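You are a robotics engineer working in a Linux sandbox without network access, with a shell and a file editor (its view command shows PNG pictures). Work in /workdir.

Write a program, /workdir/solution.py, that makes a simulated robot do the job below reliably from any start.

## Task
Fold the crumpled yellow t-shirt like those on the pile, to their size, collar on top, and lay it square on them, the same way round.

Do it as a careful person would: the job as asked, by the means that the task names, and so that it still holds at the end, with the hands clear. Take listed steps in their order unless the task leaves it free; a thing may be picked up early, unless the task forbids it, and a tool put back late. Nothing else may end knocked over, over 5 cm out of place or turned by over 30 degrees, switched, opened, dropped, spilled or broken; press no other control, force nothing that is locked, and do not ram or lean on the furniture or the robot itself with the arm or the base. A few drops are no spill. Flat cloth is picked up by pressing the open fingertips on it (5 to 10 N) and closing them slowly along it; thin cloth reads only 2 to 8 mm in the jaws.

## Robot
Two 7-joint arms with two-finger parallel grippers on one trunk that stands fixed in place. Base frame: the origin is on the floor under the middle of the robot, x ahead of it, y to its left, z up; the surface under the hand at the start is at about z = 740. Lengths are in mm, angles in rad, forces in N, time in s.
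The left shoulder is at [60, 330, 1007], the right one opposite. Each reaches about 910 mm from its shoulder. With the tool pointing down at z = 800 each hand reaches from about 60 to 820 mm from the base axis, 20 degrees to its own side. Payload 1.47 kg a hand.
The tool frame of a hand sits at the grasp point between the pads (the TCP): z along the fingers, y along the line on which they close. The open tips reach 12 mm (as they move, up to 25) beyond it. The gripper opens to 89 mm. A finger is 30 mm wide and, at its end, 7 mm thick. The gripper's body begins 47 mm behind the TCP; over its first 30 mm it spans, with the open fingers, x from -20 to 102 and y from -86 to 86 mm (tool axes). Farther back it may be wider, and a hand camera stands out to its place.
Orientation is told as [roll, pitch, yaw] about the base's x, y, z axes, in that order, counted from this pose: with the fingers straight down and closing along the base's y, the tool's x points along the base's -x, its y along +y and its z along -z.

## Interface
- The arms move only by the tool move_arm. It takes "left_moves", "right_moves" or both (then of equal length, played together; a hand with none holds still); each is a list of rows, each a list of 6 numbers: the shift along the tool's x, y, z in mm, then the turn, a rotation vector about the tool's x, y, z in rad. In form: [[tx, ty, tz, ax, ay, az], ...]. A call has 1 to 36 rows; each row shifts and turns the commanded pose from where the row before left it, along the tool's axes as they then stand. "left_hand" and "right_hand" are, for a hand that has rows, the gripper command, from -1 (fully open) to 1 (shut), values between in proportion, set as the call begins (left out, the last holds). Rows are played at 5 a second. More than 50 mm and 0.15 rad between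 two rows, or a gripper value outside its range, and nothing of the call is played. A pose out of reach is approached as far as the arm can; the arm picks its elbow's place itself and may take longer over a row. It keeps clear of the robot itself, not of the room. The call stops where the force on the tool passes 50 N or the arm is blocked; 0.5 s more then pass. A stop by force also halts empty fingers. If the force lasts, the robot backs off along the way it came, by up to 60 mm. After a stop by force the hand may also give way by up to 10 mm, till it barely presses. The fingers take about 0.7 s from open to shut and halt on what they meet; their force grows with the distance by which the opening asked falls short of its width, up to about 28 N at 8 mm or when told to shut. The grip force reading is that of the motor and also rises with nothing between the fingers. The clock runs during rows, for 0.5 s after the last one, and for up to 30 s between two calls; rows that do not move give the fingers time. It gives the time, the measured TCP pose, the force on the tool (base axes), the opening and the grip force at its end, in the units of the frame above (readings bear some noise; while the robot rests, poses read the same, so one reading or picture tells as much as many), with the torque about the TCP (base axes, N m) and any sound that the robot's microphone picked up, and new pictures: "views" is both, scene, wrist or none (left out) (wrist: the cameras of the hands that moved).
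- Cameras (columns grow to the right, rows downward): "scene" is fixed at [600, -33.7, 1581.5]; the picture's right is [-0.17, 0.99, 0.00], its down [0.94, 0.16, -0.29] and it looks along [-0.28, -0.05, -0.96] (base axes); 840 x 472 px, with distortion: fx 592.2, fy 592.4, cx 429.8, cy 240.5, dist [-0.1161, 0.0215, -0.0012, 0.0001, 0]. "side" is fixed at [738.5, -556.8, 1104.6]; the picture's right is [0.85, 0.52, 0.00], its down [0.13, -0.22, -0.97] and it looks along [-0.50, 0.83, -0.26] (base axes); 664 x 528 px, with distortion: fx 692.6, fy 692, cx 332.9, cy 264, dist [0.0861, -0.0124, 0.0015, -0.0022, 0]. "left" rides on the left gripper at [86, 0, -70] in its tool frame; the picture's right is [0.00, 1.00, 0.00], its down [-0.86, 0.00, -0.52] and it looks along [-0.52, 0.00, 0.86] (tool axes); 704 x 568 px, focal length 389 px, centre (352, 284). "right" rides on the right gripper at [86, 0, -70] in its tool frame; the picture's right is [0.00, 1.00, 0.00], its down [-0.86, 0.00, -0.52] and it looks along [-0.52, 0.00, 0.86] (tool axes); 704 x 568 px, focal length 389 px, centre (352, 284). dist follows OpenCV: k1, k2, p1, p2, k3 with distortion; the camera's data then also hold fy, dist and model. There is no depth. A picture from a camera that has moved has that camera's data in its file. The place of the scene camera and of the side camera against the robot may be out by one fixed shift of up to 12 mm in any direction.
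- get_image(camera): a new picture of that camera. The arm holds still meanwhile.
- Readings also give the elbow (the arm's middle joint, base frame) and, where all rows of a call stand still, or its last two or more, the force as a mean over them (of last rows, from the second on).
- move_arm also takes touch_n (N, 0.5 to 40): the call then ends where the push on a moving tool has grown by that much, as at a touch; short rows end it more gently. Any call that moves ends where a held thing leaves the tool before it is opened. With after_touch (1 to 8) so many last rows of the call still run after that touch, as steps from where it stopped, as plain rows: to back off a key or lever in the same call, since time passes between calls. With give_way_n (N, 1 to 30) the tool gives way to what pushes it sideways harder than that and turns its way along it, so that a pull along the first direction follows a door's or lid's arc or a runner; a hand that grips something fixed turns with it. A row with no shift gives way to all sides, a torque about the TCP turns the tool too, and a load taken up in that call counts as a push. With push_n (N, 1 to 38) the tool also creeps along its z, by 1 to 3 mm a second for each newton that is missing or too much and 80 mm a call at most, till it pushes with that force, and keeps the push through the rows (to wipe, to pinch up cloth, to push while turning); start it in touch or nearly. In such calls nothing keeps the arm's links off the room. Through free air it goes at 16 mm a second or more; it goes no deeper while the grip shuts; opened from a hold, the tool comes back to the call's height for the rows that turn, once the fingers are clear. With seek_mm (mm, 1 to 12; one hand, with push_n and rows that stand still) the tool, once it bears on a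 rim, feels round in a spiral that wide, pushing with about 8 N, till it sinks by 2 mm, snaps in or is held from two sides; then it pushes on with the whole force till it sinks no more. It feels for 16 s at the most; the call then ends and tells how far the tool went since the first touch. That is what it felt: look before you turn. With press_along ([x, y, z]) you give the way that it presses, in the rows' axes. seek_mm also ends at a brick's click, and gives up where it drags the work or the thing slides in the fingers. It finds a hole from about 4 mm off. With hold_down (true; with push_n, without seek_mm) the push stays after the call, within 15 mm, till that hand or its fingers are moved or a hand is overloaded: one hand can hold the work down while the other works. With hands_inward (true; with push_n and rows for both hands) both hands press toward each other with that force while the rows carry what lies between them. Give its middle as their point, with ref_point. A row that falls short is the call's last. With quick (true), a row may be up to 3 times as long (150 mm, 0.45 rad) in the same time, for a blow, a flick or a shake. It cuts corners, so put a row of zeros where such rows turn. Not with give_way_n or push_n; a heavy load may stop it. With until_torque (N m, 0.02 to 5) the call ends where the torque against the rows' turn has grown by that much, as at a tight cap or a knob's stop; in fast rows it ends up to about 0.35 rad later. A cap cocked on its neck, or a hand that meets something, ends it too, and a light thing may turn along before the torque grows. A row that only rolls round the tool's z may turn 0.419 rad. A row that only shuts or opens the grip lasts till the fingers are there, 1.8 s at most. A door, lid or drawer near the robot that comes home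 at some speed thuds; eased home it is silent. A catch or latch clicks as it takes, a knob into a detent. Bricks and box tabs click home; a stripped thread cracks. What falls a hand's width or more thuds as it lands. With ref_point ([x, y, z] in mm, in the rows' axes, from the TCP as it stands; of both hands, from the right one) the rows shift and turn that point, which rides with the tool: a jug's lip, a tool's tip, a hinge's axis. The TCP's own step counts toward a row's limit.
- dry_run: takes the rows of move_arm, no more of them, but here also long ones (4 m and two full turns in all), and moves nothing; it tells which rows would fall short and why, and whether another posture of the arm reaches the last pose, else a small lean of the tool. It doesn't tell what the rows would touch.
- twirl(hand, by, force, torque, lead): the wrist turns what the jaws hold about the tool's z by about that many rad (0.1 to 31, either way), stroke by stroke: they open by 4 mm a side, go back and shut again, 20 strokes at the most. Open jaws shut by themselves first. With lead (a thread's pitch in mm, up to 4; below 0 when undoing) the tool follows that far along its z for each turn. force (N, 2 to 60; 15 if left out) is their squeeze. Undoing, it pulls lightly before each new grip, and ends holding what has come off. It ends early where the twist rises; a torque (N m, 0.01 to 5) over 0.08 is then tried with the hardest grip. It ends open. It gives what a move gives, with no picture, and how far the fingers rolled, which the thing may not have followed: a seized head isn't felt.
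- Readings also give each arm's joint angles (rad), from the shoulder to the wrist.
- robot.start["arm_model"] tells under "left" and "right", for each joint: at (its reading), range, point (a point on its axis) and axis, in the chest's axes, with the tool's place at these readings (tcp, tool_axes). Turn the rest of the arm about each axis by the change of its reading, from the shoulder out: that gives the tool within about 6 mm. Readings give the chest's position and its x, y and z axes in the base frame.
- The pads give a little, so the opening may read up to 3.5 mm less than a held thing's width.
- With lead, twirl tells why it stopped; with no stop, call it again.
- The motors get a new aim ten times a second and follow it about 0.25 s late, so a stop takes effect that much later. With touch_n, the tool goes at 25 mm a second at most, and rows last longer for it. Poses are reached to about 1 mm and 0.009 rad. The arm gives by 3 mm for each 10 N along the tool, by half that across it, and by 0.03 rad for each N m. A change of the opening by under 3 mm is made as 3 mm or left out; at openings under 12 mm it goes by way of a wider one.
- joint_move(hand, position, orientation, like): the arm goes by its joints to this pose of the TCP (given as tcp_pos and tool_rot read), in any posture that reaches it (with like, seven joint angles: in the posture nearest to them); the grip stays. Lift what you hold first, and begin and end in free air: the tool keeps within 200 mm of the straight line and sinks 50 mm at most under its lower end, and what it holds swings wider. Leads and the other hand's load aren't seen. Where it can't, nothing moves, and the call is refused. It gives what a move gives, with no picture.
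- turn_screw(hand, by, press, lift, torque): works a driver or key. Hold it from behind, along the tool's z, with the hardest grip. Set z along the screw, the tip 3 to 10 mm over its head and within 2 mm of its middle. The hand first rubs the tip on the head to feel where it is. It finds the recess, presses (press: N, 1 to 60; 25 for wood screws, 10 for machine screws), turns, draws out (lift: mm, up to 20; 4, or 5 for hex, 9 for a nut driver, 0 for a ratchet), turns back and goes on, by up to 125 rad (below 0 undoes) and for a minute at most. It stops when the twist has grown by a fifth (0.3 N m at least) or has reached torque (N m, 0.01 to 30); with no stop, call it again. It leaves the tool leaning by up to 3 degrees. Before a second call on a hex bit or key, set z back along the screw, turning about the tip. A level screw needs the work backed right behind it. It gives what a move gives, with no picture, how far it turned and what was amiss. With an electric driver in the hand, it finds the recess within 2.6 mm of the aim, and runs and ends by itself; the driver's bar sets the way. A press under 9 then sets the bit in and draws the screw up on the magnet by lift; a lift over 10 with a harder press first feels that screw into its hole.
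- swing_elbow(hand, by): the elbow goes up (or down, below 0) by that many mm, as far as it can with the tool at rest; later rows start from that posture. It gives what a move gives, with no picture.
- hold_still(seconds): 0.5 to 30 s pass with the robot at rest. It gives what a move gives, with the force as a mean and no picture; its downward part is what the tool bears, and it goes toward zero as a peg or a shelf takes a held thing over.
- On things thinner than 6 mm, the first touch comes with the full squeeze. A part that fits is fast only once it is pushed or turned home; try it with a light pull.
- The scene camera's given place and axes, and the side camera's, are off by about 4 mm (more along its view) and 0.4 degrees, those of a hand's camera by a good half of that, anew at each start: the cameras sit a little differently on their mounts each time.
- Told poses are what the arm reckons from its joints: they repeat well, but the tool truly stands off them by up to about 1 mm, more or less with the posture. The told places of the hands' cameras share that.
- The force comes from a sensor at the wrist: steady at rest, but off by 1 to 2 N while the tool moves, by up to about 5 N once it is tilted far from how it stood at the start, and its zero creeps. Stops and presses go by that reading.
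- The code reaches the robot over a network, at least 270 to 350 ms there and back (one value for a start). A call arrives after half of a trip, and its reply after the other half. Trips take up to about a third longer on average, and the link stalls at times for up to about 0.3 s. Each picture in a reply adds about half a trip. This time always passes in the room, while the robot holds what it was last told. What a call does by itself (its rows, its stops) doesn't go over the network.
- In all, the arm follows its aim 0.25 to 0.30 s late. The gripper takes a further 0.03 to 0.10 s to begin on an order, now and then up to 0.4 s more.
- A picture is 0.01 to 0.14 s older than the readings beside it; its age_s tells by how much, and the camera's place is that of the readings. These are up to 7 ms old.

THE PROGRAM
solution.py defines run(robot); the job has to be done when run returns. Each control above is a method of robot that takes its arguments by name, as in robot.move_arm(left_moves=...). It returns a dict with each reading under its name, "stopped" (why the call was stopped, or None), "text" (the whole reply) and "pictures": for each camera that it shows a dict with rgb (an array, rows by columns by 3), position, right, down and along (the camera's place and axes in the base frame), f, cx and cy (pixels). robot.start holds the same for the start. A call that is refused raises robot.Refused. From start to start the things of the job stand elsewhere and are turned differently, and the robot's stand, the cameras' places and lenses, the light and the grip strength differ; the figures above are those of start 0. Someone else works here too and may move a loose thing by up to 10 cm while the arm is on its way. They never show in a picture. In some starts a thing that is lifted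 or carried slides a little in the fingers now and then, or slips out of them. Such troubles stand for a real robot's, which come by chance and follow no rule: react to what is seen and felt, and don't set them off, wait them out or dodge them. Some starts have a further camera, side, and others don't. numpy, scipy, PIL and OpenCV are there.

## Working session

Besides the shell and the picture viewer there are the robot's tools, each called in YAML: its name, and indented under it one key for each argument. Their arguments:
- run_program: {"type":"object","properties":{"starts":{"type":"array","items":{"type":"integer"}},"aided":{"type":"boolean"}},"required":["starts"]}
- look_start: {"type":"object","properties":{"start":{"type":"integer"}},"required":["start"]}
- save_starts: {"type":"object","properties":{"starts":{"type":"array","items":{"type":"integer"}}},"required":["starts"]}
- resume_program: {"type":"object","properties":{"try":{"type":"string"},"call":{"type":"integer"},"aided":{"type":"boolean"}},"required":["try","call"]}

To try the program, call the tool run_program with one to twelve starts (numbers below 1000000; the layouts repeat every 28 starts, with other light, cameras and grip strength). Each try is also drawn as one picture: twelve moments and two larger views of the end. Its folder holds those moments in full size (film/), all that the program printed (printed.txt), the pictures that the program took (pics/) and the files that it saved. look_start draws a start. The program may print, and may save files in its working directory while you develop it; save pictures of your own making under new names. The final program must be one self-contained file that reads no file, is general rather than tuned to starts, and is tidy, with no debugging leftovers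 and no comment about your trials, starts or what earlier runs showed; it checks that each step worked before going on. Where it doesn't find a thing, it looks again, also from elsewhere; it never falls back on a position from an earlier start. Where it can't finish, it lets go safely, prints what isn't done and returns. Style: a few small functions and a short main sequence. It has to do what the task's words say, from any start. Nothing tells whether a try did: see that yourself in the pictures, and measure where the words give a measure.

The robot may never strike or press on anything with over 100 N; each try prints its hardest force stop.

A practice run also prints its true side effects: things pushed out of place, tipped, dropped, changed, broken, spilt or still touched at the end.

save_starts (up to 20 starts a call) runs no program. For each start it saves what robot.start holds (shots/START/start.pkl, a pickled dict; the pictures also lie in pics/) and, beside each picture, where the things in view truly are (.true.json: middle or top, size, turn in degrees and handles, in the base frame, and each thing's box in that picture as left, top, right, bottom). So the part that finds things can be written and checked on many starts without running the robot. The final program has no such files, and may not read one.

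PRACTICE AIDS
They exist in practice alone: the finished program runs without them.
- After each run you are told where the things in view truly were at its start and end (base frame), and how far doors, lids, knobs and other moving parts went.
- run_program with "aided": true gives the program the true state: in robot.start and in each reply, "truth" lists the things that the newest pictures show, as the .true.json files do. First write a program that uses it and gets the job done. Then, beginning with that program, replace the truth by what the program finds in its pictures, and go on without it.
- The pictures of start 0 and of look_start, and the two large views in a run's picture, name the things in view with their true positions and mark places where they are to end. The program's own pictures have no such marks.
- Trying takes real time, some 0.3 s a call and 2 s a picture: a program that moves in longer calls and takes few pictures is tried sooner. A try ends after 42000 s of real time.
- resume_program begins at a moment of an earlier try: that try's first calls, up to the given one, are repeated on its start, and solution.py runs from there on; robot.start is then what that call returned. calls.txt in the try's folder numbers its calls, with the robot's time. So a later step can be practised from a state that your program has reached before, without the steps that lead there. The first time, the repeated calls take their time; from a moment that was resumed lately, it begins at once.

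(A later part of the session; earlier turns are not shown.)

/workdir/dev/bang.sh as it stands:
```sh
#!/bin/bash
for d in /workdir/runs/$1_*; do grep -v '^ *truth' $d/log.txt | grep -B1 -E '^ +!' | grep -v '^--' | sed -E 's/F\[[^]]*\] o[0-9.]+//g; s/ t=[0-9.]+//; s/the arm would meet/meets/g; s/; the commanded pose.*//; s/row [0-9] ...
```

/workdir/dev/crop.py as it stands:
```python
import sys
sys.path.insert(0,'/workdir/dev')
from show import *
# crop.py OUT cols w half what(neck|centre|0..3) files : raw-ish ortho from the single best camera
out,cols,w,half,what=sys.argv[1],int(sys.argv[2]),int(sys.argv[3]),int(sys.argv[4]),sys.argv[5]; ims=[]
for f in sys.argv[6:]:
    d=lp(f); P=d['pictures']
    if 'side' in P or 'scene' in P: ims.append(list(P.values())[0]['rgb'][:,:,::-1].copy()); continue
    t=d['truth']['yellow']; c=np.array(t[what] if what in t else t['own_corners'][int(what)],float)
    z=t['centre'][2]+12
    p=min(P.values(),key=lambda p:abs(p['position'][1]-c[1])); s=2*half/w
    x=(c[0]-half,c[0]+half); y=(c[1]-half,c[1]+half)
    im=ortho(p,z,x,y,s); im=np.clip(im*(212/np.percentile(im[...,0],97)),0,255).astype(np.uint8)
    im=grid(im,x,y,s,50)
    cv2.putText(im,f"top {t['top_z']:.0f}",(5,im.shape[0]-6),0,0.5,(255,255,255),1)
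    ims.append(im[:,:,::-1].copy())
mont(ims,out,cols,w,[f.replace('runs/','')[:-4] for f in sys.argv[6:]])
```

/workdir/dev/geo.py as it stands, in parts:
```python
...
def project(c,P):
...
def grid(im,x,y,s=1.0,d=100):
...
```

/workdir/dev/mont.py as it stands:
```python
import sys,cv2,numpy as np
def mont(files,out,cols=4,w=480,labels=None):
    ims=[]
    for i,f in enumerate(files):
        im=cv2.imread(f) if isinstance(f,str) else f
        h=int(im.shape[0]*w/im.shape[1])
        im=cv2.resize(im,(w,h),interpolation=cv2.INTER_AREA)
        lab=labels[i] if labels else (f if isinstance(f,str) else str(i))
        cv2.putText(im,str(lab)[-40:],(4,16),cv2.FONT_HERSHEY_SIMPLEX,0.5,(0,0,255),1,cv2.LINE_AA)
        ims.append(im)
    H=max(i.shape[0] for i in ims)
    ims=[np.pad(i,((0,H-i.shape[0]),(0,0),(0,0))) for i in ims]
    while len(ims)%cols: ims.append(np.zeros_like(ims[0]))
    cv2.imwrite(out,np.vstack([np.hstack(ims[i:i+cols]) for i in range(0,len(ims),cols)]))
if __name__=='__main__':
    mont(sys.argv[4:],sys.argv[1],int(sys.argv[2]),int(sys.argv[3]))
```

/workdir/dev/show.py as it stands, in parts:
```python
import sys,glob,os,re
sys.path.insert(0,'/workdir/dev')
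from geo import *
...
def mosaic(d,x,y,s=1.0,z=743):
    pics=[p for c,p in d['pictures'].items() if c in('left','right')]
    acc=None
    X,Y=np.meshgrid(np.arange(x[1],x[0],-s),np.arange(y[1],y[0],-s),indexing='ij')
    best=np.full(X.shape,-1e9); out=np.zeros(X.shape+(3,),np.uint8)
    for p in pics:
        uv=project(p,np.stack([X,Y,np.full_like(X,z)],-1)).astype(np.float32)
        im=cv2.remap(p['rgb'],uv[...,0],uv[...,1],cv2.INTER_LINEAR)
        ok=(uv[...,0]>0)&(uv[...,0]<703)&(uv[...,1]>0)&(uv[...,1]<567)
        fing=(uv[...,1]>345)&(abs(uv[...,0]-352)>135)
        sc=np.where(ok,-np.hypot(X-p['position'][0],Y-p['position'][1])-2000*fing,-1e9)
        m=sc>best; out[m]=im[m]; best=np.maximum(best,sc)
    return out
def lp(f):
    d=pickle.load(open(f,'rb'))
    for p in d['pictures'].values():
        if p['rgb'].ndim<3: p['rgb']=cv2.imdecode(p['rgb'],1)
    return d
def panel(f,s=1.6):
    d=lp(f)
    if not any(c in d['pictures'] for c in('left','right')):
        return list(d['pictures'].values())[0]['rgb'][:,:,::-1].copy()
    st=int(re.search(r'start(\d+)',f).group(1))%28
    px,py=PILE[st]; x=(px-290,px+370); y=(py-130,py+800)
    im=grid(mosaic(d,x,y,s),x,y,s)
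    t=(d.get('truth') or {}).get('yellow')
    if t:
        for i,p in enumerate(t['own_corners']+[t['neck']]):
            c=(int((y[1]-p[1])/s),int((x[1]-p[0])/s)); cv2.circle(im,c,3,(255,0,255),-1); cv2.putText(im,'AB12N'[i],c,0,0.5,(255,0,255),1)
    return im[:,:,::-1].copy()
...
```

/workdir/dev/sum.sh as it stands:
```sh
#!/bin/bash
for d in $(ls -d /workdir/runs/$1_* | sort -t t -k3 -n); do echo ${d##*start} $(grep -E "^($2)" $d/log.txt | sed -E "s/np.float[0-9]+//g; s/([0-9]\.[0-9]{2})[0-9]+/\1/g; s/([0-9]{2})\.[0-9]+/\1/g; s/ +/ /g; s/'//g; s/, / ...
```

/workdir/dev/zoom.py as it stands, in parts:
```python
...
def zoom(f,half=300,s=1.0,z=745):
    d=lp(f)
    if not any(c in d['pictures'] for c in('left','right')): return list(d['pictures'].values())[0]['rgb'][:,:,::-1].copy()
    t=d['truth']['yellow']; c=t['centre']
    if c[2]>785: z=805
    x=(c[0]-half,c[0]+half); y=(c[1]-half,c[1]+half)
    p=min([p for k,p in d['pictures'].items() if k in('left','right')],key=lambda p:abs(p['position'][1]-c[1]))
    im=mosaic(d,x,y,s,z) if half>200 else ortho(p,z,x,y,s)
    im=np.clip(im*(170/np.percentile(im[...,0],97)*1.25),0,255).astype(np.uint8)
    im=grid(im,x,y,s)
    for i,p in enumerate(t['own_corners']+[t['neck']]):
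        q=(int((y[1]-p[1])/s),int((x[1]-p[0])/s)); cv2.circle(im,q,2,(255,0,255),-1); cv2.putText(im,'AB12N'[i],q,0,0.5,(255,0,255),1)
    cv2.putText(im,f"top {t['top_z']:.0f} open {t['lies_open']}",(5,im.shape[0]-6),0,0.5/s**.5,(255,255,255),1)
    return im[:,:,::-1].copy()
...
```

run_program:
  starts: [0,2,3,4,7,10,12,13,14,21,23,27]
  aided: true

```text
start 0: the program ran to its end; ended at 327 s after 133 calls; force stops 0; side effects: none; picture: runs/022_start0/film.png
truly, at the start (base frame, mm): yellow t-shirt middle [562.0, -3.0, 766.0], its own corners (two of the hem, then the upper outer ends) [[510.0, -34.0, 746.0], [530.0, 16.0, 742.0], [576.0, -35.0, 741.0], [540.0, 141.0, 747.0]], the middle of its top edge [596.0, 40.0, 742.0], 20% lying open
truly, at the end (base frame, mm): yellow t-shirt middle [463.0, -434.0, 797.0], its own corners (two of the hem, then the upper outer ends) [[576.0, -319.0, 772.0], [540.0, -485.0, 786.0], [505.0, -431.0, 799.0], [492.0, -468.0, 794.0]], the middle of its top edge [601.0, -432.0, 783.0], 28% lying open

start 2: the program ran to its end; ended at 264 s after 106 calls; force stops 0; side effects: none; picture: runs/022_start2/film.png
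truly, at the start (base frame, mm): yellow t-shirt middle [632.0, 141.0, 766.0], its own corners (two of the hem, then the upper outer ends) [[574.0, 125.0, 746.0], [606.0, 168.0, 742.0], [638.0, 107.0, 741.0], [648.0, 287.0, 747.0]], the middle of its top edge [676.0, 175.0, 742.0], 21% lying open; folded teal t-shirt middle [541.0, -338.0, 771.0], turned -89.0 degrees; folded grey t-shirt middle [539.0, -346.0, 750.0], turned -91.0 degrees
truly, at the end (base frame, mm): yellow t-shirt middle [531.0, -335.0, 794.0], its own corners (two of the hem, then the upper outer ends) [[580.0, -199.0, 743.0], [574.0, -445.0, 765.0], [554.0, -330.0, 790.0], [602.0, -305.0, 783.0]], the middle of its top edge [668.0, -374.0, 773.0], 33% lying open

start 3: the program ran to its end; ended at 128 s after 52 calls; force stops 0; side effects: none; picture: runs/022_start3/film.png
truly, at the start (base frame, mm): yellow t-shirt middle [516.0, -102.0, 766.0], its own corners (two of the hem, then the upper outer ends) [[456.0, -105.0, 746.0], [497.0, -70.0, 742.0], [513.0, -137.0, 741.0], [565.0, 35.0, 747.0]], the middle of its top edge [567.0, -80.0, 742.0], 20% lying open; folded teal t-shirt middle [491.0, -538.0, 771.0], turned -89.0 degrees
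truly, at the end (base frame, mm): yellow t-shirt middle [489.0, 7.0, 745.0], its own corners (two of the hem, then the upper outer ends) [[736.0, 172.0, 745.0], [725.0, -148.0, 742.0], [333.0, -181.0, 750.0], [356.0, 253.0, 747.0]], the middle of its top edge [294.0, -22.0, 742.0], 88% lying open
Not done: the shirt slipped from the fingers

start 4: the program ran to its end; ended at 325 s after 136 calls; force stops 0; side effects: none; picture: runs/022_start4/film.png
truly, at the start (base frame, mm): yellow t-shirt middle [522.0, -3.0, 766.0], its own corners (two of the hem, then the upper outer ends) [[470.0, -31.0, 746.0], [492.0, 18.0, 742.0], [535.0, -35.0, 741.0], [507.0, 143.0, 747.0]], the middle of its top edge [559.0, 40.0, 742.0], 20% lying open; folded teal t-shirt middle [541.0, -488.0, 771.0], turned -89.0 degrees; folded grey t-shirt middle [539.0, -496.0, 750.0], turned -91.0 degrees
truly, at the end (base frame, mm): yellow t-shirt middle [522.0, -478.0, 795.0], its own corners (two of the hem, then the upper outer ends) [[627.0, -412.0, 785.0], [592.0, -577.0, 783.0], [578.0, -442.0, 795.0], [563.0, -470.0, 787.0]], the middle of its top edge [652.0, -489.0, 760.0], 30% lying open; folded teal t-shirt middle [519.0, -479.0, 771.0], turned -95.0 degrees

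start 7: the program ran to its end; ended at 316 s after 127 calls; force stops 0; side effects: none; picture: runs/022_start7/film.png
truly, at the start (base frame, mm): yellow t-shirt middle [487.0, 427.0, 766.0], its own corners (two of the hem, then the upper outer ends) [[428.0, 420.0, 746.0], [467.0, 458.0, 742.0], [487.0, 392.0, 741.0], [527.0, 568.0, 747.0]], the middle of its top edge [537.0, 453.0, 742.0], 20% lying open; folded teal t-shirt middle [441.0, -88.0, 771.0], turned -89.0 degrees; folded grey t-shirt middle [439.0, -96.0, 750.0], turned -91.0 degrees
truly, at the end (base frame, mm): yellow t-shirt middle [419.0, -124.0, 797.0], its own corners (two of the hem, then the upper outer ends) [[506.0, -47.0, 784.0], [536.0, -157.0, 785.0], [470.0, -120.0, 801.0], [448.0, -144.0, 798.0]], the middle of its top edge [544.0, -125.0, 783.0], 26% lying open

start 10: the program ran to its end; ended at 96 s after 33 calls; force stops 0; side effects: none; picture: runs/022_start10/film.png
truly, at the start (base frame, mm): yellow t-shirt middle [554.0, -242.0, 766.0], its own corners (two of the hem, then the upper outer ends) [[500.0, -268.0, 746.0], [524.0, -219.0, 742.0], [565.0, -275.0, 741.0], [545.0, -96.0, 747.0]], the middle of its top edge [592.0, -201.0, 742.0], 20% lying open; folded teal t-shirt middle [491.0, -638.0, 771.0], turned -89.0 degrees; folded grey t-shirt middle [489.0, -646.0, 750.0], turned -91.0 degrees
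truly, at the end (base frame, mm): yellow t-shirt middle [449.0, -96.0, 751.0], its own corners (two of the hem, then the upper outer ends) [[584.0, -132.0, 744.0], [365.0, -352.0, 754.0], [585.0, -265.0, 742.0], [361.0, 195.0, 750.0]], the middle of its top edge [565.0, 14.0, 742.0], 50% lying open
Not done: the shirt didn't spread out

start 12: the program ran to its end; ended at 295 s after 120 calls; force stops 0; side effects: none; picture: runs/022_start12/film.png
truly, at the start (base frame, mm): yellow t-shirt middle [484.0, 50.0, 766.0], its own corners (two of the hem, then the upper outer ends) [[433.0, 19.0, 746.0], [452.0, 69.0, 742.0], [499.0, 18.0, 741.0], [461.0, 194.0, 747.0]], the middle of its top edge [518.0, 94.0, 742.0], 20% lying open; folded teal t-shirt middle [441.0, -338.0, 771.0], turned -89.0 degrees
truly, at the end (base frame, mm): yellow t-shirt middle [404.0, -331.0, 799.0], its own corners (two of the hem, then the upper outer ends) [[494.0, -294.0, 785.0], [486.0, -403.0, 789.0], [443.0, -304.0, 803.0], [417.0, -352.0, 786.0]], the middle of its top edge [531.0, -323.0, 783.0], 25% lying open

start 13: the program ran to its end; ended at 339 s after 140 calls; force stops 0; side effects: none; picture: runs/022_start13/film.png
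truly, at the start (base frame, mm): yellow t-shirt middle [581.0, -29.0, 766.0], its own corners (two of the hem, then the upper outer ends) [[523.0, -45.0, 746.0], [555.0, -2.0, 742.0], [587.0, -63.0, 741.0], [596.0, 117.0, 747.0]], the middle of its top edge [625.0, 5.0, 742.0], 20% lying open; folded teal t-shirt middle [591.0, -438.0, 771.0], turned -89.0 degrees; folded grey t-shirt middle [589.0, -446.0, 750.0], turned -91.0 degrees
truly, at the end (base frame, mm): yellow t-shirt middle [554.0, -424.0, 796.0], its own corners (two of the hem, then the upper outer ends) [[639.0, -344.0, 783.0], [628.0, -489.0, 786.0], [606.0, -463.0, 787.0], [584.0, -419.0, 786.0]], the middle of its top edge [695.0, -420.0, 781.0], 31% lying open; folded teal t-shirt middle [572.0, -425.0, 771.0], turned -95.0 degrees

start 14: the program ran to its end; ended at 302 s after 124 calls; force stops 0; side effects: none; picture: runs/022_start14/film.png
truly, at the start (base frame, mm): yellow t-shirt middle [471.0, 208.0, 766.0], its own corners (two of the hem, then the upper outer ends) [[423.0, 174.0, 746.0], [438.0, 225.0, 742.0], [488.0, 178.0, 741.0], [438.0, 350.0, 747.0]], the middle of its top edge [502.0, 255.0, 742.0], 21% lying open; folded teal t-shirt middle [491.0, -238.0, 771.0], turned -89.0 degrees; folded grey t-shirt middle [489.0, -246.0, 750.0], turned -91.0 degrees
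truly, at the end (base frame, mm): yellow t-shirt middle [436.0, -240.0, 791.0], its own corners (two of the hem, then the upper outer ends) [[570.0, -160.0, 788.0], [546.0, -283.0, 786.0], [474.0, -327.0, 794.0], [452.0, -291.0, 793.0]], the middle of its top edge [549.0, -217.0, 794.0], 25% lying open

start 21: the program ran to its end; ended at 268 s after 112 calls; force stops 0; side effects: none; picture: runs/022_start21/film.png
truly, at the start (base frame, mm): yellow t-shirt middle [472.0, 316.0, 766.0], its own corners (two of the hem, then the upper outer ends) [[420.0, 286.0, 746.0], [440.0, 336.0, 742.0], [486.0, 284.0, 741.0], [452.0, 460.0, 747.0]], the middle of its top edge [507.0, 359.0, 742.0], 20% lying open; folded teal t-shirt middle [441.0, -188.0, 771.0], turned -89.0 degrees; folded grey t-shirt middle [439.0, -196.0, 750.0], turned -91.0 degrees
truly, at the end (base frame, mm): yellow t-shirt middle [442.0, -195.0, 797.0], its own corners (two of the hem, then the upper outer ends) [[547.0, -124.0, 784.0], [511.0, -251.0, 784.0], [495.0, -171.0, 799.0], [491.0, -232.0, 794.0]], the middle of its top edge [565.0, -182.0, 776.0], 28% lying open

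start 23: the program ran to its end; ended at 329 s after 133 calls; force stops 0; side effects: none; picture: runs/022_start23/film.png
truly, at the start (base frame, mm): yellow t-shirt middle [598.0, -144.0, 766.0], its own corners (two of the hem, then the upper outer ends) [[540.0, -156.0, 746.0], [574.0, -115.0, 742.0], [602.0, -178.0, 741.0], [624.0, 0.0, 747.0]], the middle of its top edge [645.0, -113.0, 742.0], 20% lying open
truly, at the end (base frame, mm): yellow t-shirt middle [560.0, -528.0, 793.0], its own corners (two of the hem, then the upper outer ends) [[671.0, -436.0, 763.0], [601.0, -636.0, 783.0], [597.0, -539.0, 794.0], [648.0, -514.0, 789.0]], the middle of its top edge [692.0, -550.0, 767.0], 33% lying open; folded teal t-shirt middle [562.0, -529.0, 771.0], turned -100.0 degrees

start 27: the program ran to its end; ended at 298 s after 124 calls; force stops 0; side effects: none; picture: runs/022_start27/film.png
truly, at the start (base frame, mm): yellow t-shirt middle [645.0, 217.0, 766.0], its own corners (two of the hem, then the upper outer ends) [[591.0, 192.0, 746.0], [616.0, 240.0, 742.0], [656.0, 184.0, 741.0], [638.0, 363.0, 747.0]], the middle of its top edge [684.0, 257.0, 742.0], 21% lying open; folded teal t-shirt middle [641.0, -288.0, 771.0], turned -89.0 degrees
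truly, at the end (base frame, mm): yellow t-shirt middle [637.0, -285.0, 796.0], its own corners (two of the hem, then the upper outer ends) [[718.0, -182.0, 786.0], [713.0, -362.0, 785.0], [684.0, -316.0, 794.0], [692.0, -254.0, 785.0]], the middle of its top edge [776.0, -295.0, 766.0], 30% lying open; folded teal t-shirt middle [641.0, -288.0, 771.0], turned -89.0 degrees
```

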